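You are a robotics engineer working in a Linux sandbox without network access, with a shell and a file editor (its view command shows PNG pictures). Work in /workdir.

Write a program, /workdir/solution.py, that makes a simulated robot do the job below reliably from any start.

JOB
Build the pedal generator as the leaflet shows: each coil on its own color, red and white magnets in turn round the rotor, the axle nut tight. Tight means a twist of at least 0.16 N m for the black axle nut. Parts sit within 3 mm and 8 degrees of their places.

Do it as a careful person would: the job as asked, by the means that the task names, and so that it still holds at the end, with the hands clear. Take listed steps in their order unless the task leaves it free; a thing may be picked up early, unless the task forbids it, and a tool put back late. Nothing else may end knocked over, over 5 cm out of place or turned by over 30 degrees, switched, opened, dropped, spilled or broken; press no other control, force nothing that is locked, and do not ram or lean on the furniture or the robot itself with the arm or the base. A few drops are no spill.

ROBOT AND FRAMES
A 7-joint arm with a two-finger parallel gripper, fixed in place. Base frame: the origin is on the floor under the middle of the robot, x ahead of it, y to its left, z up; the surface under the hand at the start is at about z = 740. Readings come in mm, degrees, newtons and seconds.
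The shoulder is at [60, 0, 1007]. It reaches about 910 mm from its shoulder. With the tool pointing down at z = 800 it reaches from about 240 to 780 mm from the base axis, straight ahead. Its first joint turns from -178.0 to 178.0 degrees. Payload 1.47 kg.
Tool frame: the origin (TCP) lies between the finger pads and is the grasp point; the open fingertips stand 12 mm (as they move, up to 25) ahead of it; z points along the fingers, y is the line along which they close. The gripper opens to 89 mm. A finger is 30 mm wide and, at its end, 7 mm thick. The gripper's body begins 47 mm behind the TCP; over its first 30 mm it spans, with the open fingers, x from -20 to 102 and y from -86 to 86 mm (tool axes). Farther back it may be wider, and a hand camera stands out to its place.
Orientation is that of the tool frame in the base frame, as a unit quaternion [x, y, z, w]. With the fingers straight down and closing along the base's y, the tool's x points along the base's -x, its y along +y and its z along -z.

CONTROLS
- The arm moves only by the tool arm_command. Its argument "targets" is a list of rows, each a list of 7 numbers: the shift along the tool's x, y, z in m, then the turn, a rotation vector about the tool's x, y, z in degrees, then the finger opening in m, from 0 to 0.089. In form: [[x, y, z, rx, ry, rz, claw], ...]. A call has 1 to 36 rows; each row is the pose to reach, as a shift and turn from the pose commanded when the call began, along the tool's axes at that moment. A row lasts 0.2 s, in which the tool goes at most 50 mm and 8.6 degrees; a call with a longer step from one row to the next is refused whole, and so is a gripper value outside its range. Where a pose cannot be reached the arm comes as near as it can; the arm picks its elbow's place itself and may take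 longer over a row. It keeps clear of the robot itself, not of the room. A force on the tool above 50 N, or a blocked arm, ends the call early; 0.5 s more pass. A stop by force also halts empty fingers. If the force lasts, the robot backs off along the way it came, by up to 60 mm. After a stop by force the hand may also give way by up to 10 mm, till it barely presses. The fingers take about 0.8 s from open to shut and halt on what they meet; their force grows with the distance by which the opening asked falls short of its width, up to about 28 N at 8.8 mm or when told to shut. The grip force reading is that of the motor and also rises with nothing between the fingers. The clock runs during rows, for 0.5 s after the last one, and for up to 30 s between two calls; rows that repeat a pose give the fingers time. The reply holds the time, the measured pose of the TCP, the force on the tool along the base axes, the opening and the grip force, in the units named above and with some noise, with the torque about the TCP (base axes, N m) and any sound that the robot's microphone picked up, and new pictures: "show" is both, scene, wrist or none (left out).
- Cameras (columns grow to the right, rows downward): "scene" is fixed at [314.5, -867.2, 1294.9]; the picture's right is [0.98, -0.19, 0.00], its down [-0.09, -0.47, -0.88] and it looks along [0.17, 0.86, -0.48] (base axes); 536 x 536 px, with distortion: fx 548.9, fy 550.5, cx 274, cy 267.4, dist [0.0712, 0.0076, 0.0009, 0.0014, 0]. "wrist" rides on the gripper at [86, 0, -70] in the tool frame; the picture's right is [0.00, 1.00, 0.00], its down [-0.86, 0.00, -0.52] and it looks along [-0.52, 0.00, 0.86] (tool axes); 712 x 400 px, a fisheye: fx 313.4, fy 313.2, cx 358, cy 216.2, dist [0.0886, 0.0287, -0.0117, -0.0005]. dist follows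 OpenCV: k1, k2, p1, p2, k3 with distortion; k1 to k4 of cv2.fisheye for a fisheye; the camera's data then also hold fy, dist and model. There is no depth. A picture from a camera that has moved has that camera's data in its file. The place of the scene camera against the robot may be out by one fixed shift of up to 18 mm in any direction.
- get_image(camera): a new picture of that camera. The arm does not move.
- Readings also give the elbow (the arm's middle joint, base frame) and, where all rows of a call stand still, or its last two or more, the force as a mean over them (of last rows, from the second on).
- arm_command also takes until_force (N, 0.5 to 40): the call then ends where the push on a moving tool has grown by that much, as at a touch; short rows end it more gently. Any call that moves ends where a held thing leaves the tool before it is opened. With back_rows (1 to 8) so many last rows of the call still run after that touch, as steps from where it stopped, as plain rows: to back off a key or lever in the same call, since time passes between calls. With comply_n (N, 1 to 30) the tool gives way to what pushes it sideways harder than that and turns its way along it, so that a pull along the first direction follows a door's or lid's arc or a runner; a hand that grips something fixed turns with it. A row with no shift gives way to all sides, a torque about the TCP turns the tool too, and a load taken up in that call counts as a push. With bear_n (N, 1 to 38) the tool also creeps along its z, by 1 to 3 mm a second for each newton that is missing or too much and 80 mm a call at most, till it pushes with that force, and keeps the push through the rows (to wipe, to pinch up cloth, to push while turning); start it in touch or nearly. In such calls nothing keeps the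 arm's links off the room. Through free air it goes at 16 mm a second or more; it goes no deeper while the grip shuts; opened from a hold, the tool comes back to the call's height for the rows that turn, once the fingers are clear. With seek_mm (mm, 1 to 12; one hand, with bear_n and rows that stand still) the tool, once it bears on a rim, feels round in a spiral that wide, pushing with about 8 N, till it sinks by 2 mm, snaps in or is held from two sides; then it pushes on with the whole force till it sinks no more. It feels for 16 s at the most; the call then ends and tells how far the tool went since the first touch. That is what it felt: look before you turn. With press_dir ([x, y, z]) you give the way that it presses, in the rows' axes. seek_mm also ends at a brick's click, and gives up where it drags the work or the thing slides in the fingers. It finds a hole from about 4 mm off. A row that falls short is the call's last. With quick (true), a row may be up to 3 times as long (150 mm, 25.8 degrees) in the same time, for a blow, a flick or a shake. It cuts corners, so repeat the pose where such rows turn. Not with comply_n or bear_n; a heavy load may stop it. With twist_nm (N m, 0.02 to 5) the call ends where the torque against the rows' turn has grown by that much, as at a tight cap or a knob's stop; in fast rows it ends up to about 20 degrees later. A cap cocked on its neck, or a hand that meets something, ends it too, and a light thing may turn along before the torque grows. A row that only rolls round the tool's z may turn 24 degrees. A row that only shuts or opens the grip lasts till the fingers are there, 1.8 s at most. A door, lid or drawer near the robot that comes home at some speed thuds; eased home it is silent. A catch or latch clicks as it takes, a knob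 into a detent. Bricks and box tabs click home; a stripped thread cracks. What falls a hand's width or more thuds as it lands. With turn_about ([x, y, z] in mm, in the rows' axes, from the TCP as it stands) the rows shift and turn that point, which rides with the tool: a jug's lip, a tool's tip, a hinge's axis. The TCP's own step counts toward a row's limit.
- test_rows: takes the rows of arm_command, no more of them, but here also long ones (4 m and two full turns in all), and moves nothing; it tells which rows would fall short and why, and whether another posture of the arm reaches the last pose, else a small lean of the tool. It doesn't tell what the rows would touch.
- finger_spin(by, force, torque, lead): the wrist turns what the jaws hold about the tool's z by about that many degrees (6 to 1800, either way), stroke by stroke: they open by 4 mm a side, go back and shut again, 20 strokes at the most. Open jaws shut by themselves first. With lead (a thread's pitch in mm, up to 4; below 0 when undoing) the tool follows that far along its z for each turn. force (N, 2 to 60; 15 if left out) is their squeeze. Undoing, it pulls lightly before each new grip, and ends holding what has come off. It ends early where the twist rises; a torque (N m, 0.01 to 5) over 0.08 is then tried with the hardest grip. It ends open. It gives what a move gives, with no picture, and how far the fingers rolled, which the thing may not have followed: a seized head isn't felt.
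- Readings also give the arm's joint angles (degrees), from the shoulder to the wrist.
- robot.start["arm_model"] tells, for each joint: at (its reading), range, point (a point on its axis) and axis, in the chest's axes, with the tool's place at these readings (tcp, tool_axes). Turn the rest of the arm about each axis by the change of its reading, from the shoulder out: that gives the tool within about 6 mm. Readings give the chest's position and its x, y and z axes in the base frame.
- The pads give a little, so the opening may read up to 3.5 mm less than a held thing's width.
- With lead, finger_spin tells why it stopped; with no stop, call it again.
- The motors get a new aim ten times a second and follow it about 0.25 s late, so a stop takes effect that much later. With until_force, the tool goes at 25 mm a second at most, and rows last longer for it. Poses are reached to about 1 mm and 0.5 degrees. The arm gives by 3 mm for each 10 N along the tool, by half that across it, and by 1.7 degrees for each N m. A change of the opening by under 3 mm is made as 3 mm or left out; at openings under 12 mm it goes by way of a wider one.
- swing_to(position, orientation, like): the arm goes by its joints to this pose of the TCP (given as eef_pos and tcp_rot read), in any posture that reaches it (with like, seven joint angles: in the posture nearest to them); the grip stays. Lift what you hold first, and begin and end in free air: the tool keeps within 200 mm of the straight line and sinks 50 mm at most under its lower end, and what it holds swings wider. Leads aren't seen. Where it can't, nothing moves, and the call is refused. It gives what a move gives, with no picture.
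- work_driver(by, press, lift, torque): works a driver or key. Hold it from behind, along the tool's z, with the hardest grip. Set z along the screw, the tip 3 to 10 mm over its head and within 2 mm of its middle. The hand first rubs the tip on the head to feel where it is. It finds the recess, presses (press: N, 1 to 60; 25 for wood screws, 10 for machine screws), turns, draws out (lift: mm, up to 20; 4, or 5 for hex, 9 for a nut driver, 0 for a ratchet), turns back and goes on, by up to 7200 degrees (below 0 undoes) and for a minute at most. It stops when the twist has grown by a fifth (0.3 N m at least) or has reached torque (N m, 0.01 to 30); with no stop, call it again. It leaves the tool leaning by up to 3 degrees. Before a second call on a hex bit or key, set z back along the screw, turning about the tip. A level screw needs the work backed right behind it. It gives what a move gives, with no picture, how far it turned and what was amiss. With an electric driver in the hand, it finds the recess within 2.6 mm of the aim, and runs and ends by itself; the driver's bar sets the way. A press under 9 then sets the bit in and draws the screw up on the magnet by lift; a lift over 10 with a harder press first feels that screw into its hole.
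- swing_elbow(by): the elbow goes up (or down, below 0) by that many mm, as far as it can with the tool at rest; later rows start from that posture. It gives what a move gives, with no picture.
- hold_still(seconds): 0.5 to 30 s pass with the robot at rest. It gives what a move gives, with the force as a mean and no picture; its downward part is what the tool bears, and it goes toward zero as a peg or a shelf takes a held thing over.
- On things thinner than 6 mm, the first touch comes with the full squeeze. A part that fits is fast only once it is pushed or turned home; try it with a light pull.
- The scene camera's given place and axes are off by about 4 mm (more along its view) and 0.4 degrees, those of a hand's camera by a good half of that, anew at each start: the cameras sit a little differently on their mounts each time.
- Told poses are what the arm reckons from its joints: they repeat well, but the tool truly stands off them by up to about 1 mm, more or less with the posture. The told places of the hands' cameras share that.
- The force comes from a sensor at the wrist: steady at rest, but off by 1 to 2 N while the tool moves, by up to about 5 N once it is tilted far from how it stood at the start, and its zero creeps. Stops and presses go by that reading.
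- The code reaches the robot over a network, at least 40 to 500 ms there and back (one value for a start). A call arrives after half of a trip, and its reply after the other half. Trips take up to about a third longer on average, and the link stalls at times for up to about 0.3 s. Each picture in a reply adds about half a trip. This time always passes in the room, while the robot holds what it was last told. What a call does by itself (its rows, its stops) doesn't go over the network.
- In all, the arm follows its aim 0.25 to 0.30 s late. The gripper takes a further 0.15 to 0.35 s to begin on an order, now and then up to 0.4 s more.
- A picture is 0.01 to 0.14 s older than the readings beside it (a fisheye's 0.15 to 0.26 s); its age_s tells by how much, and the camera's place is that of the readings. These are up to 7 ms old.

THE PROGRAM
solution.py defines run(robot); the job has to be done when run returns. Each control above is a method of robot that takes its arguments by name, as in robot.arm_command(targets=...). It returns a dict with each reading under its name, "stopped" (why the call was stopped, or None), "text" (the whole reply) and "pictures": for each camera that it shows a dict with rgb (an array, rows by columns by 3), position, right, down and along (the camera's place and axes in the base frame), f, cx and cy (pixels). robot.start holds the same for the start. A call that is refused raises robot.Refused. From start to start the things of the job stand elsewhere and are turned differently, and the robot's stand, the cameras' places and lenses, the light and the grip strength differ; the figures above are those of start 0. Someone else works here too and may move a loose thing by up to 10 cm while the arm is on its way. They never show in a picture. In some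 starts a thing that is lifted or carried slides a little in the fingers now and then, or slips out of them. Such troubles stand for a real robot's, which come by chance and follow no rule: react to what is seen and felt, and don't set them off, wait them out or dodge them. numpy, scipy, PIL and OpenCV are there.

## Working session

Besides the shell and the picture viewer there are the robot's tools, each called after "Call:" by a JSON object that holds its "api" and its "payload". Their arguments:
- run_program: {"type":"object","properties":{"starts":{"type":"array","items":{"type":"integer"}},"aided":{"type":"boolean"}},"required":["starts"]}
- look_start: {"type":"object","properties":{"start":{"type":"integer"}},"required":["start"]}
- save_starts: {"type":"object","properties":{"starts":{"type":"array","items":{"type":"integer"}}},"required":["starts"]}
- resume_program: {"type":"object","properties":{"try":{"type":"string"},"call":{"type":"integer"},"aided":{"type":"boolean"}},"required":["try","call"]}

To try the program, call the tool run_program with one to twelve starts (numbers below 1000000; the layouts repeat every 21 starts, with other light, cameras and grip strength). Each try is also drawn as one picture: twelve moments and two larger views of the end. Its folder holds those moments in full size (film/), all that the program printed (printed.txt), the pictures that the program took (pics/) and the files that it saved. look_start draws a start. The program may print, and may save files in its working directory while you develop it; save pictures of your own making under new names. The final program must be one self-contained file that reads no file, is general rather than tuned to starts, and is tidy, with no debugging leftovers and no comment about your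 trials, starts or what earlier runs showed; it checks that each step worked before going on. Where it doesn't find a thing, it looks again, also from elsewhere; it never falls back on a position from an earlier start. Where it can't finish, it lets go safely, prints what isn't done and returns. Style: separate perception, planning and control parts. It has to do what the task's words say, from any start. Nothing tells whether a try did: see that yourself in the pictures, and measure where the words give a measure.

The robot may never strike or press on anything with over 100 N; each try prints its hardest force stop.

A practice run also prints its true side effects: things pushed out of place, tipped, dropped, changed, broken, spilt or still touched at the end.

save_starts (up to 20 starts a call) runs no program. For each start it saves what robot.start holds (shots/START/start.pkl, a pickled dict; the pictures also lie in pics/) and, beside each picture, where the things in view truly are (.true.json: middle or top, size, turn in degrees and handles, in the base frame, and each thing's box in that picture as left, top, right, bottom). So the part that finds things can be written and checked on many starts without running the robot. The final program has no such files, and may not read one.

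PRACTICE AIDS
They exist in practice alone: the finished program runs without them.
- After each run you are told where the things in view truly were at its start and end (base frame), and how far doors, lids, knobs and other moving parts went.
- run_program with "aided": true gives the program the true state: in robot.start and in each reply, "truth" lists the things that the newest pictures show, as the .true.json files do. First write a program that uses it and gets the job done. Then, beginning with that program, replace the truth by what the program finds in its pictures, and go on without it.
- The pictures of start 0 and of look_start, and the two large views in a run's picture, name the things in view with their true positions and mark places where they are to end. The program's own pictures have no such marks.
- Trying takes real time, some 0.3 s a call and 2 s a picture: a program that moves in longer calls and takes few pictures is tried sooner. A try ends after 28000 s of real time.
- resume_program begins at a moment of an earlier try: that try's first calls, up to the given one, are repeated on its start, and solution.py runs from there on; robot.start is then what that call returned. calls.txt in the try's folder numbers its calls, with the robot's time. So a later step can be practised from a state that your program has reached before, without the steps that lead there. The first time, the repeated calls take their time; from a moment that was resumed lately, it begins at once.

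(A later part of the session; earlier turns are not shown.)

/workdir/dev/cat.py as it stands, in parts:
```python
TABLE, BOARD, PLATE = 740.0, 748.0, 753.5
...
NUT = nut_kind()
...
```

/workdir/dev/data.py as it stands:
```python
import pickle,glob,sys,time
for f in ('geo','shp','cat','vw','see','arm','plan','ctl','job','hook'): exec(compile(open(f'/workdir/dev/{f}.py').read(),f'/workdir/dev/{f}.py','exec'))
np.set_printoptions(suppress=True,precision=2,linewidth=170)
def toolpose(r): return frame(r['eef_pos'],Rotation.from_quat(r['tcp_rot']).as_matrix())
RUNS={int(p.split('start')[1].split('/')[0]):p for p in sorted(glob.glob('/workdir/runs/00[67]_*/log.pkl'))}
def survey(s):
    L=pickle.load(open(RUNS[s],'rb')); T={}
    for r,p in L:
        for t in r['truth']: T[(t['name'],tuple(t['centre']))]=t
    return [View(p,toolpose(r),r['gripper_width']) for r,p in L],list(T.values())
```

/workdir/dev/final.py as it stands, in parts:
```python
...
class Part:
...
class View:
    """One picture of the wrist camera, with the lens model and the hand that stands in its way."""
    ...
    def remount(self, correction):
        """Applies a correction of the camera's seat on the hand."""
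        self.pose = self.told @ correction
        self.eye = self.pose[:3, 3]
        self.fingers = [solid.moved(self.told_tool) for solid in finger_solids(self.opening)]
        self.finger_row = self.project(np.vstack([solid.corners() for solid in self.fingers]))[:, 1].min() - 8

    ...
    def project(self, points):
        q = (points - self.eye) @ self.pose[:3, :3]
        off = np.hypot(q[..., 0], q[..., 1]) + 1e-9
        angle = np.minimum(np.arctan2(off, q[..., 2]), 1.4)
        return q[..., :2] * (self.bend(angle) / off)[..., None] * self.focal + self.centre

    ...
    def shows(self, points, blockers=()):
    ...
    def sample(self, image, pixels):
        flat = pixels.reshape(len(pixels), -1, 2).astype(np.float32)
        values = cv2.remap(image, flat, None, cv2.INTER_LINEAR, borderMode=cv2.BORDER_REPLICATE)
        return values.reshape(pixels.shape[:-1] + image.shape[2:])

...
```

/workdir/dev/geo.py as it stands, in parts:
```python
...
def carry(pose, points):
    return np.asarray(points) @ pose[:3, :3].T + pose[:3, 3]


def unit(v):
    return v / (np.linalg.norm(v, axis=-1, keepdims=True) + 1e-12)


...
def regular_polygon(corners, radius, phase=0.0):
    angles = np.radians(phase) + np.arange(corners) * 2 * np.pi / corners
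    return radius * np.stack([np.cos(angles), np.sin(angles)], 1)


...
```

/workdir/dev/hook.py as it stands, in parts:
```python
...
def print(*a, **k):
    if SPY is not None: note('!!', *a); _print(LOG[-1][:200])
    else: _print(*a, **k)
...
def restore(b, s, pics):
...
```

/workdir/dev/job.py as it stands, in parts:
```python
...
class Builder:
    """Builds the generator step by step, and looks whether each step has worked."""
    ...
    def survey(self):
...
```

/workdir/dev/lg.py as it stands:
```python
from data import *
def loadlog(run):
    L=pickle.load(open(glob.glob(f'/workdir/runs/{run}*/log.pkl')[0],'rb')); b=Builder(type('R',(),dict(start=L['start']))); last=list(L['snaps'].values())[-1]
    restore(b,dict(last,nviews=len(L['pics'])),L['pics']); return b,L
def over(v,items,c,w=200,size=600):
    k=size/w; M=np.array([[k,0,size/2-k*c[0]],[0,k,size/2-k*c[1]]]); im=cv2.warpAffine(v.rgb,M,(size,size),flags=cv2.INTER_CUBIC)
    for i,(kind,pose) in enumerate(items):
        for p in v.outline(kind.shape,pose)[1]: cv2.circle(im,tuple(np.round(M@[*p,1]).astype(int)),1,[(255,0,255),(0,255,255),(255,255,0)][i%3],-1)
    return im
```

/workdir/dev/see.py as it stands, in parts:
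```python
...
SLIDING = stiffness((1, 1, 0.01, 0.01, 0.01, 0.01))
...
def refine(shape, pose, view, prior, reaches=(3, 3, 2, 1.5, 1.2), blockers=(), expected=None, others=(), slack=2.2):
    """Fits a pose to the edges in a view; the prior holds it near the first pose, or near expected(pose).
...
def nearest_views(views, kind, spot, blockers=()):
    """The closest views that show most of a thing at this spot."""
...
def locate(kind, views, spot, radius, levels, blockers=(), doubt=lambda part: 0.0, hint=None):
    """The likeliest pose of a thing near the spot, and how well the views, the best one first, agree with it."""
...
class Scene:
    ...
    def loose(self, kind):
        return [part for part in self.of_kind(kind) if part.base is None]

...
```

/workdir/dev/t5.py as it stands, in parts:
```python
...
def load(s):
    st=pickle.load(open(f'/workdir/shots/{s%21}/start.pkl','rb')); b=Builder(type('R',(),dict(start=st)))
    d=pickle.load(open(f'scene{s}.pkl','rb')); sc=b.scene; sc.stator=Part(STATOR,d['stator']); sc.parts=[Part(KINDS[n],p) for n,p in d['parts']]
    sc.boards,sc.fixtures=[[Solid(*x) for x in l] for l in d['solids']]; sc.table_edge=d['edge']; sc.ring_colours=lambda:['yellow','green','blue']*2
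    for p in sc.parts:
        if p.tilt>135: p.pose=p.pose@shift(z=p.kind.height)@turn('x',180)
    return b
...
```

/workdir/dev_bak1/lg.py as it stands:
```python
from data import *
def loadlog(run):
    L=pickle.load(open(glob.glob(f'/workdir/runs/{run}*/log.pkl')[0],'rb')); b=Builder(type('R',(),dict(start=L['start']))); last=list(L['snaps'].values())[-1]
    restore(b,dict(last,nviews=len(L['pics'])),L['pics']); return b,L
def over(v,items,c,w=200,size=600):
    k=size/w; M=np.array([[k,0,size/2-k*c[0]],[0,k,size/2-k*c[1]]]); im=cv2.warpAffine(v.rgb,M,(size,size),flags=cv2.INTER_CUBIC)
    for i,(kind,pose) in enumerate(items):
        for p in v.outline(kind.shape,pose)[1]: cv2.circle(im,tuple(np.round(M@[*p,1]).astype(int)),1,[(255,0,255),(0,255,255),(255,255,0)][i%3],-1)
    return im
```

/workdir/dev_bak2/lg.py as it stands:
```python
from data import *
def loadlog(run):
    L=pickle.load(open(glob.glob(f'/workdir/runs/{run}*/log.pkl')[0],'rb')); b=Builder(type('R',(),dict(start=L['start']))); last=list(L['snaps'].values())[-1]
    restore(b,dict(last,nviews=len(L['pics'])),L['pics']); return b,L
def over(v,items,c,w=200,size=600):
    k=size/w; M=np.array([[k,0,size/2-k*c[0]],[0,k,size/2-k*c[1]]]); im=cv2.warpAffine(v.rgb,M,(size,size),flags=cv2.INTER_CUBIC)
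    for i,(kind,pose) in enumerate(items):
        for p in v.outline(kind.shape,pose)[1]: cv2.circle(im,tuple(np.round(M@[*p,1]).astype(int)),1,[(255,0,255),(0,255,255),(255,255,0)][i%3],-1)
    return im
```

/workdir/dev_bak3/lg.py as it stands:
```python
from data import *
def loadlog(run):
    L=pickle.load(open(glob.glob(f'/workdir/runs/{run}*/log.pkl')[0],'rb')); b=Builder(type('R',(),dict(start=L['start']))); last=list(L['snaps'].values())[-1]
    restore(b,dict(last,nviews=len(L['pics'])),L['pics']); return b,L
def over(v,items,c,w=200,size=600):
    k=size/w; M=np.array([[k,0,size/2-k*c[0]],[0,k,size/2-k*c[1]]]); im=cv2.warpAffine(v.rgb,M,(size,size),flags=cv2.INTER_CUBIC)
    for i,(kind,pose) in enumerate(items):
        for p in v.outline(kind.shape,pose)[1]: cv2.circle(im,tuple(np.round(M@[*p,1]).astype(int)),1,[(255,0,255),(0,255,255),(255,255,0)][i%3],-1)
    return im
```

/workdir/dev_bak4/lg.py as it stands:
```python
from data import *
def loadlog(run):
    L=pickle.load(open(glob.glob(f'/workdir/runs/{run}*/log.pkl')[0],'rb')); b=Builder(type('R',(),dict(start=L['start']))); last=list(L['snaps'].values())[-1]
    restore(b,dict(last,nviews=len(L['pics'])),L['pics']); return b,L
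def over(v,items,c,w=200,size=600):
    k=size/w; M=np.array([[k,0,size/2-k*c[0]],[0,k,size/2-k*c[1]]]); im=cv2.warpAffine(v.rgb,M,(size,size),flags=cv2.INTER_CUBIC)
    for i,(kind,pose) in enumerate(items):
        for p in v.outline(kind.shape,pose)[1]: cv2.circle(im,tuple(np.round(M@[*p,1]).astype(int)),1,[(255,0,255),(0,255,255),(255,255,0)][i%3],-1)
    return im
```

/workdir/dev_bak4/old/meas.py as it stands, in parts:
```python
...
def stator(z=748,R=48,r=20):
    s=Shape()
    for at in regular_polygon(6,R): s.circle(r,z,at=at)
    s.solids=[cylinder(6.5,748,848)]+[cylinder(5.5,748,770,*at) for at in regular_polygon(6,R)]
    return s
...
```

```bash
cd /workdir; python3 dev/brief.py 037
```

```text
/workdir/runs/037_start50/notes.txt
[0] 11 42 swing [-13.1 -10.7 0. 121.3 0.1 69.6 9.8] None
[0] 16 52 !! Trying again: the fingers have not closed on the yellow coil as they should.
[0] 20 60 found yellow coil [355.57 64.72 750. ] tilt 0 score 0.72
[1] 39 97 down True [ 0.35 0.09 15.23 -0.05 0.25 -0. ] [ 0.5 -0.5 -0.5] [ 0.03 0.13 -0.01]
[5] 83 181 grip 29.6 23.4 [-0.2 -0.6 0.1] [ 0.06 -0.05 -0.01] straight False
[6] 103 222 grip 22.0 24.2 [2.7 1.1 0. ] [-0.14 0.32 -0.14] straight False
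[6] 104 226 slide 0.9 tilt 3.5 gain 0.10
[8] 137 295 dip 3.9 False
[9] 148 318 dip 4.2 False
[10] 156 335 STOP: stopped in row 6: the held thing left the tool; the commanded pose is now the measured one
[10] 156 335 move stopped in row 6: the held thing left the tool; the commanded pose is now the measured one [ -13.57 -114.66 -0. -0.19 0.01 -111.42] [ 37.4 9.8 -62.9 124. 11. 52.1 -1.4]
[10] 156 335 !! Trying again: the red magnet has slipped out of the fingers.
[10] 159 342 rotor [-0.06 0.15 -0.02] 0.63 1.00 36
[10] 159 342 seated [-0.13 0.02 -0.95 -0.02 -0.11 -0.13] 0.22 1.00
[10] 159 342 seated [-0.01 0.04 1.96 -0.03 -0. 0.1 ] 0.09 0.67
[10] 159 342 seated [-0.14 0.01 -3.47 0. -0.11 0.12] 0.09 0.51
[10] 159 342 found red magnet [ 496.45 -317.2 754.8 ] tilt 90 score 0.66
[10] 160 347 refit red magnet [-5.53 -0.6 -0. ] tilt 0>0 score 0.12 1.00
[10] 160 347 !! Trying again: the red magnet isn't where it was.
[10] 163 355 found red magnet [ 442.01 -350.75 746.8 ] tilt 90 score 0.63
[10] 167 367 grip 22.0 24.0 [1.2 0.3 0.2] [-0.05 0.17 0. ] straight False
[10] 168 371 slide 3.1 tilt 1.0 gain 0.17
[10] 168 371 in hand [-2.62 1.18 1.72 0.06 1.02 0.04] 0.65 1.00
[10] 170 374 set down True [-0.15 0.28 -2.85]
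[10] 180 398 dip 4.0 False
[11] 185 408 swing [ -8.4 -10.7 -0.9 121.4 0. 69.6 -21. ] None
[12] 200 446 grip 22.0 24.4 [ 1.4 -0.9 -0.8] [-0.01 0.07 -0.06] straight False
[14] 231 517 grip 14.0 23.5 [-0.2 -1.5 -1.1] [ 0.05 -0.05 0.06] straight False
[14] 239 546 !! Trying again: the views of the red magnet don't agree.
[14] 241 556 swing [-50.6 -11. 1.1 121.6 0.5 69.3 104.7] None
[14] 245 565 grip 14.4 23.9 [1.4 0.1 0.3] [-0.04 0.16 -0.05] straight False
[14] 246 569 slide 8.4 tilt 2.7 gain 0.09
[14] 246 569 in hand [-6.19 -0.23 5.72 -0.06 2.71 0.04] 0.39 1.00
[14] 248 573 set down False [-0.38 -0.59 -4.22]
[14] 251 580 refit red magnet [-1.31 -0.5 4.21] tilt 90>90 score 0.73 1.00
[14] 254 586 grip 14.0 23.8 [1.3 0.9 0.7] [-0.12 0.19 -0.04] straight False
[14] 261 601 swing [-43.1 -10.9 -0.9 121.6 -0.3 69.3 46.5] None
[14] 269 616 dip 4.3 False
[16] 287 654 grip 49.2 24.3 [-0.1 -0.5 -0.3] [0.1 0. 0.02] straight False
[16] 300 681 dip 4.4 True
[16] 301 684 wall False [ 0.12 -0.01 -0.8 ] [-4.1 -1.4 -1.4]
[16] 302 685 wall False [ 0.22 -0.02 -1.1 ] [-6.6 -3.5 -3.4]
[16] 303 688 down True [ 2.26 0.46 18.45 0.03 -0.03 0.04] [-0.6 -0.1 -2.2] [ 0.03 -0.01 0. ]
[16] 304 690 in hand [-2.43 -0.14 -0.12 0.26 -3.02 1.6 ] 0.51 0.90
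[16] 304 690 rotor [-0.22 0.43 -4.39] 0.57 0.24 36
[16] 307 697 dip 4.1 True
[16] 308 700 wall False [-0.07 0.31 -0.49] [-0.5 -3.3 -3. ]
[16] 309 701 wall False [-0.47 0.77 0.43] [-0.7 -6.7 -3.5]
[16] 310 703 wall True [-0.23 0.65 -0.29] [ 0. -0.4 -1.7]
[16] 313 710 rotor [ 0.63 0.15 -2.73] 0.48 0.21 1
[17] 319 721 rotor [-0.3 0.31 -2.19] 0.51 0.69 1
[17] 322 727 dip 3.6 True
[17] 323 730 wall False [ 0.42 -1.24 -0.22] [-0.1 3.3 0.4]
[17] 324 731 wall False [ 0.21 -1.23 -0.01] [ 1.6 5.7 -1.1]
[18] 336 753 down False [ 0.8 -0.36 1.6 -0.11 -0.15 0.11] [-4.7 1.2 10.2] [ 0.04 0.03 -0.01]
[18] 338 756 seated [ 0.03 0.03 2.76 -0.01 0.01 0.01] 0.31 0.66
[18] 338 756 !! Trying again: the bearing isn't seen in its place.
[18] 342 764 seated [ 0.07 -0.03 1.02 0.01 0.02 0.01] 0.25 0.65
[18] 342 764 seated [-0. -0.03 1.32 0.02 0.01 -0.01] 0.35 0.67
[18] 342 764 seated [ 0.17 -0.06 0.4 0.01 0.06 0.04] 0.35 0.49
[18] 342 764 fallen? [ 494.81 -120.03 834.93] tilt 16 score 0.48
[18] 342 764 fallen? [ 494.83 -119.99 834.89] tilt 16 score 0.48
[18] 342 764 fallen? [ 494.78 -119.99 834.92] tilt 16 score 0.48
[18] 342 764 fallen? [ 494.84 -119.99 834.93] tilt 16 score 0.48
[18] 342 764 fallen? [ 494.77 -120. 834.89] tilt 16 score 0.48
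[18] 342 764 fallen? [ 494.78 -119.97 834.9 ] tilt 16 score 0.48
[18] 351 812 found bearing [ 494.81 -120.03 834.93] tilt 16 score 0.48
[18] 352 821 refit bearing [ 0.74 -0.25 0.79] tilt 16>21 score 0.56 0.73
[18] 356 828 slide 1.2 tilt 3.6 gain 0.16
[18] 356 828 in hand [-0.13 0.1 1.23 0.03 3.58 -0.01] 0.59 1.00
[18] 361 836 seated [ 0.04 0.03 -0.34 -0.01 0.01 0. ] 0.38 0.48
[19] 367 847 STOP: stopped in row 9: the held thing left the tool; the commanded pose is now the measured one
[19] 367 847 move stopped in row 9: the held thing left the tool; the commanded pose is now the measured one [ 40.31 -142.57 0.4 -0.02 0.18 -22.7 ] [-30.1 18. 1.2 107.1 -0.7 55. -40.8]
[19] 367 847 !! Trying again: the nut has slipped out of the fingers.
[19] 370 855 found nut [ 684.34 -179.63 747.45] tilt 0 score 0.54
[19] 371 859 refit nut [ 6.86 -0.1 0. ] tilt 0>0 score 0.46 1.00
[19] 375 867 slide 2.2 tilt 1.3 gain 0.08
[19] 375 867 in hand [ 0.54 0.47 0.65 0.01 0.27 -0. ] 0.23 1.00
[19] 378 871 down False [-0.02 -0.57 11.35 -0.21 0.1 0. ] [-1.4 0.6 3.9] [-0.03 0.03 0.01]
[19] 380 879 centre [0.96 0.35 0. ] 863.1
[19] 382 940 spin [ 492.5 -120.4 863.2] : 910.0 strokes: 6
[19] 383 1002 spin [ 492.9 -120. 865.4] : 900.0 strokes: 6
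[19] 384 1064 spin [ 493.4 -120.5 867.7] : 900.0 strokes: 6
[19] 385 1133 STOP: the grip shut on nothing
[19] 385 1133 spin [ 492.8 -119.4 871.1] : 720.0 strokes: 5 stopped: the grip shut on nothing
[19] 387 1140 twist False [ 0.01 -0.08 0.01] 16.4
[19] 389 1210 spin [ 492.2 -119.5 872.1] : 1060.0 strokes: 7
[19] 390 1281 spin [ 493.2 -118.8 871.7] : 900.0 strokes: 6
[19] 391 1346 spin [ 494. -119.6 872.4] : 900.0 strokes: 6
[19] 392 1411 spin [ 493.5 -120.1 871. ] : 900.0 strokes: 6
[19] 393 1412 !! Trying again: the nut doesn't come tight.
[19] 396 1419 fallen? [ 493.9 -120.32 838.55] tilt 1 score 0.41
[19] 396 1419 fallen? [ 493.8 -120.22 838.81] tilt 1 score 0.40
[19] 396 1419 fallen? [ 493.9 -120.35 838.7 ] tilt 1 score 0.38
[19] 396 1419 fallen? [ 493.81 -120.26 838.85] tilt 1 score 0.37
[19] 396 1419 fallen? [ 493.87 -120.34 838.56] tilt 1 score 0.37
[19] 396 1419 fallen? [ 493.81 -120.31 838.82] tilt 1 score 0.37
[19] 405 1464 found nut [ 493.9 -120.32 838.55] tilt 1 score 0.41
[19] 406 1472 refit nut [ 0.12 0.1 -0.18] tilt 1>0 score 0.37 0.78
[19] 410 1479 centre [ 0.33 -0.21 0. ] 860.4
[19] 412 1545 spin [ 494.1 -120.3 859.9] : 1060.0 strokes: 7
[19] 413 1608 spin [ 494.2 -120.3 860. ] : 900.0 strokes: 6
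[19] 414 1671 spin [ 493.7 -120.3 859.4] : 900.0 strokes: 6
[19] 415 1734 spin [ 492.8 -119.6 859.4] : 900.0 strokes: 6
[19] 416 1796 spin [ 494.1 -119.8 860.1] : 900.0 strokes: 6
[19] 417 1857 spin [ 494. -120.5 858.9] : 900.0 strokes: 6
[19] 418 1919 spin [ 494.1 -120. 859.5] : 900.0 strokes: 6
[19] 419 1981 spin [ 494.7 -119.1 859.9] : 900.0 strokes: 6
[19] 420 1982 !! Trying again: the nut doesn't come tight.
[19] 423 1989 fallen? [ 493.53 -119.57 838.37] tilt 1 score 0.39
[19] 423 1989 fallen? [ 493.49 -119.61 838.42] tilt 2 score 0.38
[19] 423 1989 fallen? [ 493.52 -119.55 838.4 ] tilt 0 score 0.38
[19] 423 1989 fallen? [ 493.63 -119.65 838.38] tilt 2 score 0.38
[19] 423 1989 fallen? [ 493.47 -119.52 838.31] tilt 1 score 0.37
[19] 423 1989 fallen? [ 493.57 -119.59 838.42] tilt 1 score 0.37
[19] 432 2034 found nut [ 493.53 -119.57 838.37] tilt 1 score 0.39
[19] 433 2043 refit nut [-0.52 0.4 -0.11] tilt 1>0 score 0.44 0.67
[19] 437 2049 centre [ 1.01 -1.73 0. ] 860.3
[19] 439 2114 spin [ 492.9 -119.7 861.4] : 1020.0 strokes: 7
[19] 440 2177 spin [ 494.1 -120.6 862.1] : 900.0 strokes: 6
[19] 441 2238 spin [ 493.5 -120.5 862.8] : 900.0 strokes: 6
[19] 442 2299 spin [ 494.8 -120. 862.8] : 900.0 strokes: 6
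[19] 443 2362 spin [ 493.8 -120.1 862.5] : 900.0 strokes: 6
[19] 444 2423 spin [ 492.7 -120.3 862.7] : 900.0 strokes: 6
[19] 445 2485 spin [ 493. -120.1 863.9] : 900.0 strokes: 6
[19] 446 2547 spin [ 493.1 -120. 865.4] : 900.0 strokes: 6
[19] 447 2548 !! Trying again: the nut doesn't come tight.
[19] 450 2555 fallen? [ 493.45 -120.11 838.99] tilt 3 score 0.41
[19] 450 2555 fallen? [ 493.42 -119.97 838.98] tilt 1 score 0.41
[19] 450 2555 fallen? [ 493.57 -120.1 838.88] tilt 1 score 0.41
[19] 450 2555 fallen? [ 493.41 -119.98 838.91] tilt 2 score 0.41
[19] 450 2555 fallen? [ 493.55 -120.07 838.95] tilt 0 score 0.40
[19] 450 2555 fallen? [ 493.49 -120.01 838.79] tilt 1 score 0.40
[19] 459 2594 found nut [ 493.45 -120.11 838.99] tilt 3 score 0.41
[19] 460 2602 refit nut [-0.33 -0.04 -0.38] tilt 3>0 score 0.41 0.78
[19] 464 2609 centre [ 3.31 -0.75 0. ] 860.6
[19] 466 2674 spin [ 493.7 -120.7 860.2] : 1060.0 strokes: 7
[19] 467 2735 spin [ 493. -119.9 861.3] : 890.0 strokes: 6
[19] 468 2797 spin [ 493.7 -120.2 863.2] : 900.0 strokes: 6
[19] 469 2860 spin [ 493.5 -120.3 863.4] : 900.0 strokes: 6
[19] 470 2921 spin [ 493.8 -119.6 864.7] : 900.0 strokes: 6
[19] 471 2983 spin [ 493.3 -120.3 864.9] : 900.0 strokes: 6
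[19] 472 3044 spin [ 493.2 -120.3 865.9] : 900.0 strokes: 6
[19] 473 3106 spin [ 493.7 -120.2 867.3] : 900.0 strokes: 6
[19] 474 3107 !! Trying again: the nut doesn't come tight.
[19] 477 3114 fallen? [ 494.04 -120.37 839. ] tilt 1 score 0.43
[19] 477 3114 fallen? [ 493.92 -120.44 838.66] tilt 1 score 0.43
[19] 477 3114 fallen? [ 493.98 -120.42 838.86] tilt 1 score 0.42
[19] 477 3114 fallen? [ 494. -120.4 839.03] tilt 1 score 0.41
[19] 477 3114 fallen? [ 493.95 -120.31 839. ] tilt 1 score 0.39
[19] 477 3114 fallen? [ 493.87 -120.29 838.79] tilt 5 score 0.37
[19] 486 3157 found nut [ 494.04 -120.37 839. ] tilt 1 score 0.43
[19] 487 3166 refit nut [ 0.2 -0.27 0.72] tilt 1>5 score 0.47 0.77
[19] 491 3173 centre [ 0.19 -0.2 0. ] 862.0
[19] 493 3239 spin [ 494.3 -120.5 862.9] : 1040.0 strokes: 7
[19] 494 3301 spin [ 494.2 -120. 863.4] : 900.0 strokes: 6
[19] 495 3364 spin [ 494. -119.8 863.5] : 900.0 strokes: 6
[19] 496 3426 spin [ 495.2 -121.3 862.6] : 900.0 strokes: 6
[19] 497 3489 spin [ 493.6 -119.8 863. ] : 900.0 strokes: 6
[19] 498 3551 spin [ 493.3 -120.3 864.3] : 900.0 strokes: 6
[19] 499 3612 spin [ 494.1 -119.6 865.4] : 890.0 strokes: 6
[19] 500 3674 spin [ 492.8 -119.9 866.6] : 900.0 strokes: 6
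[19] 501 3676 !! Trying again: the nut doesn't come tight.
[19] 504 3682 fallen? [ 493.54 -120.03 839.05] tilt 2 score 0.41
[19] 504 3682 fallen? [ 493.57 -119.93 838.84] tilt 1 score 0.38
[19] 504 3682 fallen? [ 493.52 -120.11 839.09] tilt 2 score 0.38
[19] 504 3682 fallen? [ 493.56 -119.96 838.89] tilt 0 score 0.37
[19] 504 3682 fallen? [ 493.53 -119.97 838.84] tilt 1 score 0.37
[19] 504 3682 fallen? [ 493.56 -120.02 838.87] tilt 9 score 0.34
[19] 513 3725 found nut [ 493.54 -120.03 839.05] tilt 2 score 0.41
[19] 514 3734 refit nut [-0.31 0.37 -0.27] tilt 2>0 score 0.41 0.78
[19] 518 3740 centre [ 0.62 -1.25 0. ] 860.9
[19] 520 3805 spin [ 494.6 -120.5 861.5] : 1050.0 strokes: 7
[19] 521 3867 spin [ 494.8 -120.5 861.3] : 900.0 strokes: 6
[19] 522 3928 spin [ 494. -120.1 862.1] : 900.0 strokes: 6
[19] 523 3990 spin [ 493. -119.9 863.8] : 900.0 strokes: 6
[19] 524 4051 spin [ 494.7 -119.5 864.9] : 890.0 strokes: 6
[19] 525 4113 spin [ 493.8 -119.8 866.7] : 900.0 strokes: 6
[19] 526 4181 spin [ 493.2 -122.3 870.5] : 900.0 strokes: 6
[19] 527 4251 spin [ 493.8 -119.5 872.4] : 1080.0 strokes: 7
[19] 528 4253 !! Trying again: the nut doesn't come tight.
[19] 531 4259 fallen? [ 494.15 -120.31 838.82] tilt 1 score 0.38
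[19] 531 4259 fallen? [ 494.09 -120.29 838.99] tilt 1 score 0.38
[19] 531 4259 fallen? [ 494.15 -120.27 839.11] tilt 1 score 0.38
[19] 531 4259 fallen? [ 494.13 -120.26 838.97] tilt 1 score 0.38
[19] 531 4259 fallen? [ 494.15 -120.27 838.99] tilt 1 score 0.37
[19] 531 4259 fallen? [ 494.16 -120.28 839.09] tilt 1 score 0.37
[19] 540 4305 found nut [ 494.15 -120.31 838.82] tilt 1 score 0.38
[19] 541 4313 refit nut [-0.23 -0.61 -0.15] tilt 1>0 score 0.44 0.78
[19] 545 4320 centre [ 2.85 -0.47 0. ] 860.8
[19] 547 4385 spin [ 494. -120.7 860.7] : 1060.0 strokes: 7
[19] 548 4448 spin [ 493.5 -121. 861.2] : 900.0 strokes: 6
[19] 549 4509 spin [ 493.3 -120.5 861.6] : 900.0 strokes: 6
[19] 550 4571 spin [ 493.7 -121.1 862.5] : 900.0 strokes: 6
[19] 551 4633 spin [ 494.3 -121.2 864. ] : 900.0 strokes: 6
[19] 552 4694 spin [ 494.1 -121. 865.2] : 900.0 strokes: 6
[19] 553 4756 spin [ 493.6 -121.4 867. ] : 900.0 strokes: 6
[19] 554 4828 spin [ 494. -121.5 868. ] : 900.0 strokes: 6
[19] 555 4830 !! Trying again: the nut doesn't come tight.
[19] 558 4837 fallen? [ 494.24 -121.14 838.62] tilt 2 score 0.41
[19] 558 4837 fallen? [ 494.2 -121.18 838.71] tilt 2 score 0.41
[19] 558 4837 fallen? [ 494.17 -121.17 838.7 ] tilt 2 score 0.40
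[19] 558 4837 fallen? [ 494.25 -121.24 838.6 ] tilt 2 score 0.40
[19] 558 4837 fallen? [ 494.2 -121.13 838.59] tilt 2 score 0.40
[19] 558 4837 fallen? [ 494.33 -121.22 838.64] tilt 2 score 0.40
[19] 567 4875 found nut [ 494.24 -121.14 838.62] tilt 2 score 0.41
[19] 568 4883 refit nut [ 0.6 -0.45 0.13] tilt 2>3 score 0.52 0.78
[19] 572 4890 centre [-2.52 0.65 0. ] 861.3
[19] 574 4956 spin [ 492.8 -120.3 860.7] : 1060.0 strokes: 7
[19] 575 5018 spin [ 493.9 -119.9 860.1] : 900.0 strokes: 6
[19] 576 5080 spin [ 493.9 -121. 859.9] : 900.0 strokes: 6
[19] 577 5140 spin [ 493.3 -121.2 860.2] : 900.0 strokes: 6
[19] 578 5201 spin [ 493.6 -120.7 861. ] : 900.0 strokes: 6
[19] 579 5263 spin [ 493.5 -121.1 862.8] : 900.0 strokes: 6
[19] 580 5325 spin [ 493.6 -121.3 862.9] : 900.0 strokes: 6
[19] 581 5386 spin [ 494.6 -121.1 863.6] : 900.0 strokes: 6
[19] 582 5387 !! Trying again: the nut doesn't come tight.
[19] 585 5394 fallen? [ 494.55 -120.61 838.62] tilt 2 score 0.44
[19] 585 5394 fallen? [ 494.48 -120.66 838.61] tilt 1 score 0.42
[19] 585 5394 fallen? [ 494.55 -120.64 838.68] tilt 1 score 0.40
[19] 585 5394 fallen? [ 494.44 -120.68 838.67] tilt 1 score 0.39
[19] 585 5394 fallen? [ 494.54 -120.58 838.58] tilt 2 score 0.39
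[19] 585 5394 fallen? [ 494.55 -120.63 838.67] tilt 1 score 0.37
[19] 594 5439 found nut [ 494.55 -120.61 838.62] tilt 2 score 0.44
[19] 595 5446 refit nut [-0.51 -0.14 -0.22] tilt 2>0 score 0.41 0.78
[19] 599 5452 centre [-0.35 0.53 0. ] 861.9
[19] 601 5518 spin [ 494.2 -120.8 860.7] : 1050.0 strokes: 7
[19] 602 5581 spin [ 493.5 -120.8 861.8] : 900.0 strokes: 6
[19] 603 5644 spin [ 494. -120.2 863.3] : 900.0 strokes: 6
[19] 604 5705 spin [ 493.4 -120.7 864.3] : 900.0 strokes: 6
[19] 605 5766 spin [ 492.6 -121.7 865.6] : 900.0 strokes: 6
[19] 606 5828 spin [ 493.2 -120.1 867. ] : 900.0 strokes: 6
[19] 607 5896 spin [ 494.6 -120.3 868.2] : 900.0 strokes: 6
[19] 608 5948 spin [ 494.8 -121.3 870.7] : 180.0 strokes: 2 stopped: the grip shut on nothing
[19] 610 5955 twist False [-0.08 -0.08 0. ] 16.8
[19] 612 5958 !! Trying again: the nut doesn't come tight.
[19] 615 5965 fallen? [ 494.12 -120.24 838.53] tilt 1 score 0.40
[19] 615 5965 fallen? [ 494.23 -120.32 838.76] tilt 1 score 0.39
[19] 615 5965 fallen? [ 494.13 -120.3 838.64] tilt 0 score 0.39
[19] 615 5965 fallen? [ 494.19 -120.36 838.81] tilt 1 score 0.39
[19] 615 5965 fallen? [ 494.04 -120.29 838.47] tilt 3 score 0.38
[19] 615 5965 fallen? [ 494. -120.36 838.88] tilt 1 score 0.38
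[19] 624 6005 found nut [ 494.12 -120.24 838.53] tilt 1 score 0.40
[19] 625 6014 refit nut [-0.37 -0.26 -0.21] tilt 1>0 score 0.42 0.78
[19] 629 6021 centre [ 0.13 -0.55 0. ] 861.4
[19] 631 6086 spin [ 492.5 -120.5 860.5] : 1060.0 strokes: 7
[19] 632 6148 spin [ 494.3 -121.2 861.1] : 900.0 strokes: 6
[19] 633 6210 spin [ 492.3 -121.1 862.1] : 900.0 strokes: 6
[19] 634 6271 spin [ 493.1 -120.5 864.2] : 890.0 strokes: 6
[19] 635 6333 spin [ 492.8 -120.8 865.5] : 900.0 strokes: 6
[19] 636 6400 spin [ 493.5 -122.9 871.4] : 900.0 strokes: 6
[19] 637 6460 spin [ 492.8 -120.4 872. ] : 900.0 strokes: 6
[19] 638 6463 spin [ 492.6 -120.6 873.9] : 0.0 strokes: 0 stopped: the grip shut on nothing
[19] 640 6470 twist False [-0.19 -0.1 -0.01] 0.0
[19] 642 6473 !! Trying again: the nut doesn't come tight.
[19] 645 6480 fallen? [ 494.02 -120.47 838.63] tilt 0 score 0.41
[19] 645 6480 fallen? [ 494.01 -120.55 838.7 ] tilt 1 score 0.40
[19] 645 6480 fallen? [ 493.92 -120.55 838.62] tilt 1 score 0.39
[19] 645 6480 fallen? [ 494.2 -118.66 841.54] tilt 11 score 0.30
[19] 645 6480 fallen? [ 493.95 -123.53 843.06] tilt 29 score 0.29
[19] 645 6480 fallen? [ 494.21 -118.67 841.49] tilt 11 score 0.29
[19] 654 6518 found nut [182.67 197.58 752.91] tilt 49 score 0.48
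[19] 655 6530 refit nut [-0.08 -0.45 -0.21] tilt 49>47 score 0.07 1.00
[19] 655 6530 !! Trying again: the nut isn't where it was.
[19] 668 6563 found nut [ 952.15 -680.1 750.15] tilt 26 score 0.35
[19] 668 6563 !! Trying again: no nut is found within reach.
[19] 668 6563 !! Trying again: no nut is found within reach.
[19] 668 6563 !! Trying again: no nut is found within reach.
[19] 668 6563 !! Trying again: no nut is found within reach.
[19] 668 6563 !! Trying again: no nut is found within reach.
[19] 668 6563 !! Trying again: no nut is found within reach.
[19] 668 6563 !! Trying again: no nut is found within reach.
[19] 668 6563 !! Trying again: no nut is found within reach.
[19] 668 6563 !! GAVE UP the nut could not be fitted
```

```bash
cd /workdir/dev; cat > t16.py <<'E'
from lg import *
L=pickle.load(open('/workdir/runs/037_start50/log.pkl','rb')); s=L['snaps']['19']; n=s['nviews']
L['pics']=L['pics'][:n+26]; pickle.dump(L,open('/workdir/dev/log37.pkl','wb'))
b=Builder(type('R',(),dict(start=L['start']))); restore(b,dict(s,nviews=n+26),L['pics']); V=b.scene.views
nut=b.scene.loose(NUT)[0].centre; print(nut)
def crop(v,p,w=60):
    c=v.project(np.array(p,float)); w=w*300/np.linalg.norm(v.eye-p); im=over(v,[],c,w,320); return np.uint8(255*(im/255)**0.6)
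ims=[crop(V[n],nut)]+[crop(V[n+k],(690,-180,748)) for k in (1,2,3,4)]+[crop(V[n+k],V[n+k].told_tool[:3,3]+(0,0,-22)) for k in (5,)]+[crop(V[n+k],(494,-120,842)) for k in (6,7,8,9)]
cv2.imwrite('/tmp/a.png',np.vstack([np.hstack(ims[:5]),np.hstack(ims[5:])])[...,::-1])
E
python3 t16.py
```

```text
[ 582.23 -436.68  755.45]
```

View /tmp/a.png

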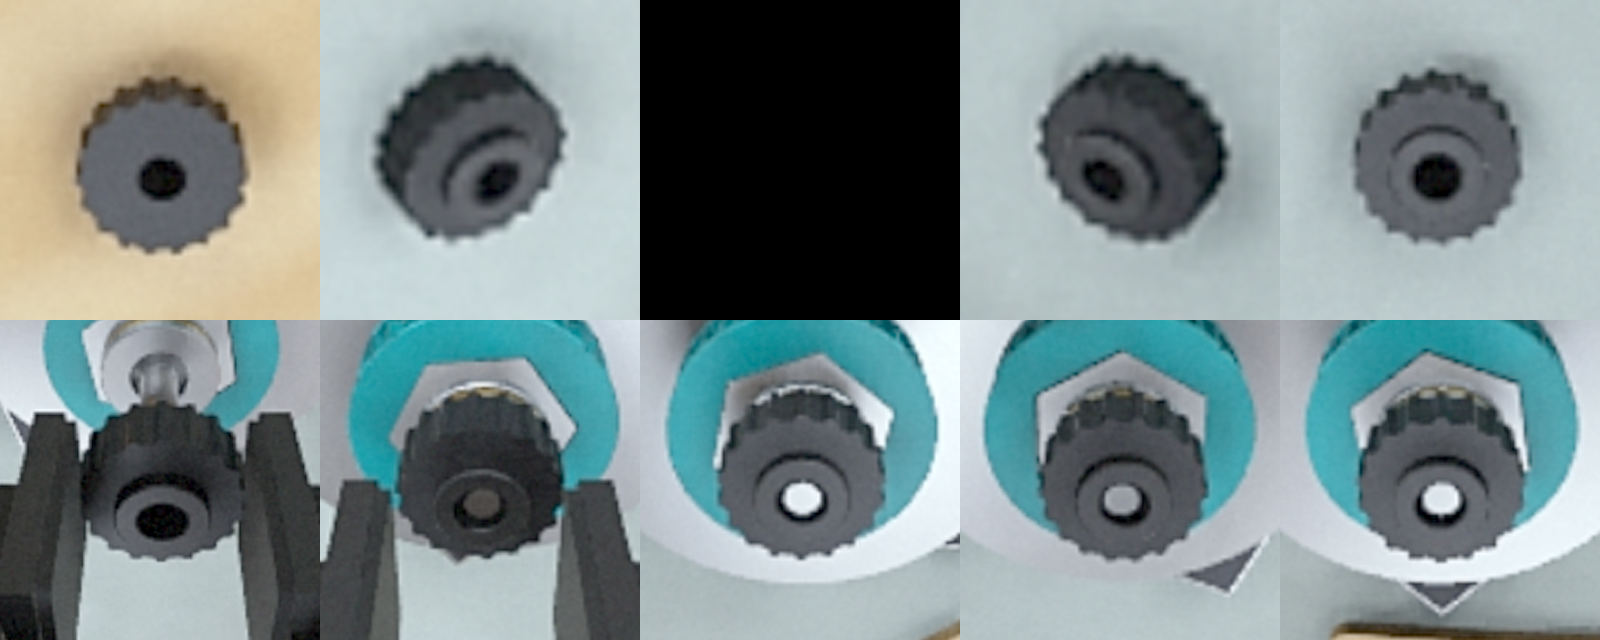

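```bash
cd /workdir/dev; cat > t17.py <<'E'
from lg import *
def contrast(v,pose,end):
    z,n=(14.9,1) if end>0 else (4.4,-1)
    patch=carry(pose,np.vstack([np.c_[regular_polygon(24,r),np.full(24,z)] for r in (6.5,8,9.5,11)]))
    way=v.eye-patch.mean(0); q=n*unit(way)@pose[:3,2]*300/np.linalg.norm(way)
    if q<0.5 or not v.shows(patch).all(): return None
    g=v.sample(v.image,v.project(patch)).mean(-1); d,m,b=np.percentile(g,(5,50,92))
    return q,(b-d)/(b+30),(m-d)/(m+10),m
def show(tag,v,c,levels=(TABLE,BOARD),bl=()):
    pose,sc=locate(NUT,[v],np.array(c,float),8,levels,bl)
    pose=refine(NUT.shape,pose,v,SLIDING,(3,1.5))
    r=contrast(v,pose,1)
    return '' if r is None or sc<0.3 else ' [q%.1f %.2f %.2f m%.0f]'%r
for run in ('030','031','035','036','037'):
    L=pickle.load(open('log37.pkl' if run=='037' else glob.glob(f'/workdir/runs/{run}*/log.pkl')[0],'rb')); s=L['snaps']['19']; n=s['nviews']
    b=Builder(type('R',(),dict(start=L['start']))); restore(b,dict(s,nviews=len(L['pics'])),L['pics']); V=b.scene.views; c=b.scene.loose(NUT)[0].centre
    print(run,'loose',''.join(show('',v,c) for v in V[:10]+V[n:n+1] if v.shows(c[None])[0] and np.linalg.norm(v.eye-c)<420))
    st=b.scene.stator.centre
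    if run!='037': print('  on axle',show('',V[-1],(*st[:2],842),(835.6,)))
    else:
        print('  INV',''.join(show('',V[n+k],(690,-180,748)) for k in (1,3,4)))
        print('  INV axle',''.join(show('',V[n+k],(*st[:2],842),(831,)) for k in range(6,26) if V[n+k].shows(np.array([(*st[:2],842)]))[0] and np.linalg.norm(V[n+k].eye-st)<420))
for s in list(RUNS)[:20]:
    V,T=survey(s); t=[t for t in T if 'nut' in t['name']]
    if t: c=np.array(t[0]['centre']); print(s,t[0].get('tilt'),''.join(show('',v,c) for v in nearest_views(V,NUT,c)))
E
time python3 t17.py
```

```text
030 loose  [q0.7 0.03 0.02 m28] [q0.9 0.05 0.06 m27] [q1.0 0.15 0.13 m46] [q0.7 0.04 0.04 m41] [q0.9 0.06 0.05 m24]
  on axle  [q1.8 0.21 0.13 m33]
031 loose  [q0.6 0.05 0.05 m31] [q1.0 0.15 0.16 m28] [q0.9 0.08 0.04 m58] [q1.6 0.28 0.27 m56]
  on axle  [q1.7 0.22 0.22 m60]
035 loose  [q0.6 0.04 0.03 m64] [q0.9 0.07 0.06 m61] [q1.3 0.06 0.04 m46]
  on axle  [q1.7 0.14 0.09 m48]
036 loose  [q0.5 0.06 0.04 m90] [q1.0 0.07 0.05 m73] [q0.9 0.04 0.03 m93] [q0.7 0.07 0.05 m65] [q1.3 0.06 0.05 m67]
  on axle  [q1.8 0.29 0.27 m56]
037 loose  [q1.0 0.03 0.02 m47] [q1.3 0.05 0.03 m57]
  INV  [q0.6 0.45 0.47 m43] [q0.6 0.37 0.42 m31] [q1.4 0.33 0.36 m51]
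  INV axle  [q2.2 0.34 0.41 m18] [q1.7 0.45 0.51 m51] [q2.0 0.37 0.39 m37] [q1.7 0.54 0.63 m51] [q1.1 0.42 0.48 m36] [q1.1 0.53 0.64 m40] [q1.4 0.40 0.46 m60] [q1.2 0.40 0.50 m40] [q1.7 0.54 0.60 m26] [q1.7 0.30 0.31 m18] [q1.7 0.41 0.43 m55] [q2.0 0.41 0.43 m41] [q1.5 0.49 0.57 m57] [q1.5 0.38 0.34 m35]
real	0m16.735s
user	0m13.853s
sys	0m2.436s
```

```bash
cd /workdir/dev; cat > t18.py <<'E'
from lg import *
S=[]
for run in ('030','031','035','036','037'):
    L=pickle.load(open('log37.pkl' if run=='037' else glob.glob(f'/workdir/runs/{run}*/log.pkl')[0],'rb')); s=L['snaps']['19']; n=s['nviews']
    b=Builder(type('R',(),dict(start=L['start']))); restore(b,dict(s,nviews=len(L['pics'])),L['pics']); V=b.scene.views; c=b.scene.loose(NUT)[0].centre; st=b.scene.stator.centre
    S+=[(0,v.raw,b.scene.correction,c,(TABLE,BOARD)) for v in V[:10]+V[n:n+1] if v.shows(c[None])[0] and np.linalg.norm(v.eye-c)<350]
    if run!='037': S.append((0,V[-1].raw,b.scene.correction,np.array((*st[:2],842)),(835.6,)))
    else:
        S+=[(1,V[n+k].raw,b.scene.correction,np.array((690,-180,748.)),(TABLE,BOARD)) for k in (1,3,4)]
        S+=[(1,V[n+k].raw,b.scene.correction,np.array((*st[:2],842)),(835.6,)) for k in range(6,26) if V[n+k].shows(np.array([(*st[:2],842)]))[0] and np.linalg.norm(V[n+k].eye-st)<350]
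pickle.dump(S,open('nuts.pkl','wb')); ims=[]
for inv,raw,corr,c,lv in S:
    v=View(*raw); v.remount(corr); pose,sc=locate(NUT,[v],c,8,lv)
    im=over(v,[(NUT,pose)],v.project(Part(NUT,pose).centre),50*300/np.linalg.norm(v.eye-c),200); im=np.uint8(255*(im/255)**0.6); cv2.putText(im,'%d %.2f t%.0f'%(inv,sc,Part(NUT,pose).tilt),(2,14),0,0.5,(255,0,0),1); ims.append(im)
ims+=[ims[0]*0]*(-len(ims)%8); cv2.imwrite('/tmp/a.png',np.vstack([np.hstack(ims[k:k+8]) for k in range(0,len(ims),8)])[...,::-1])
E
python3 t18.py
```

```text
(no output)
```

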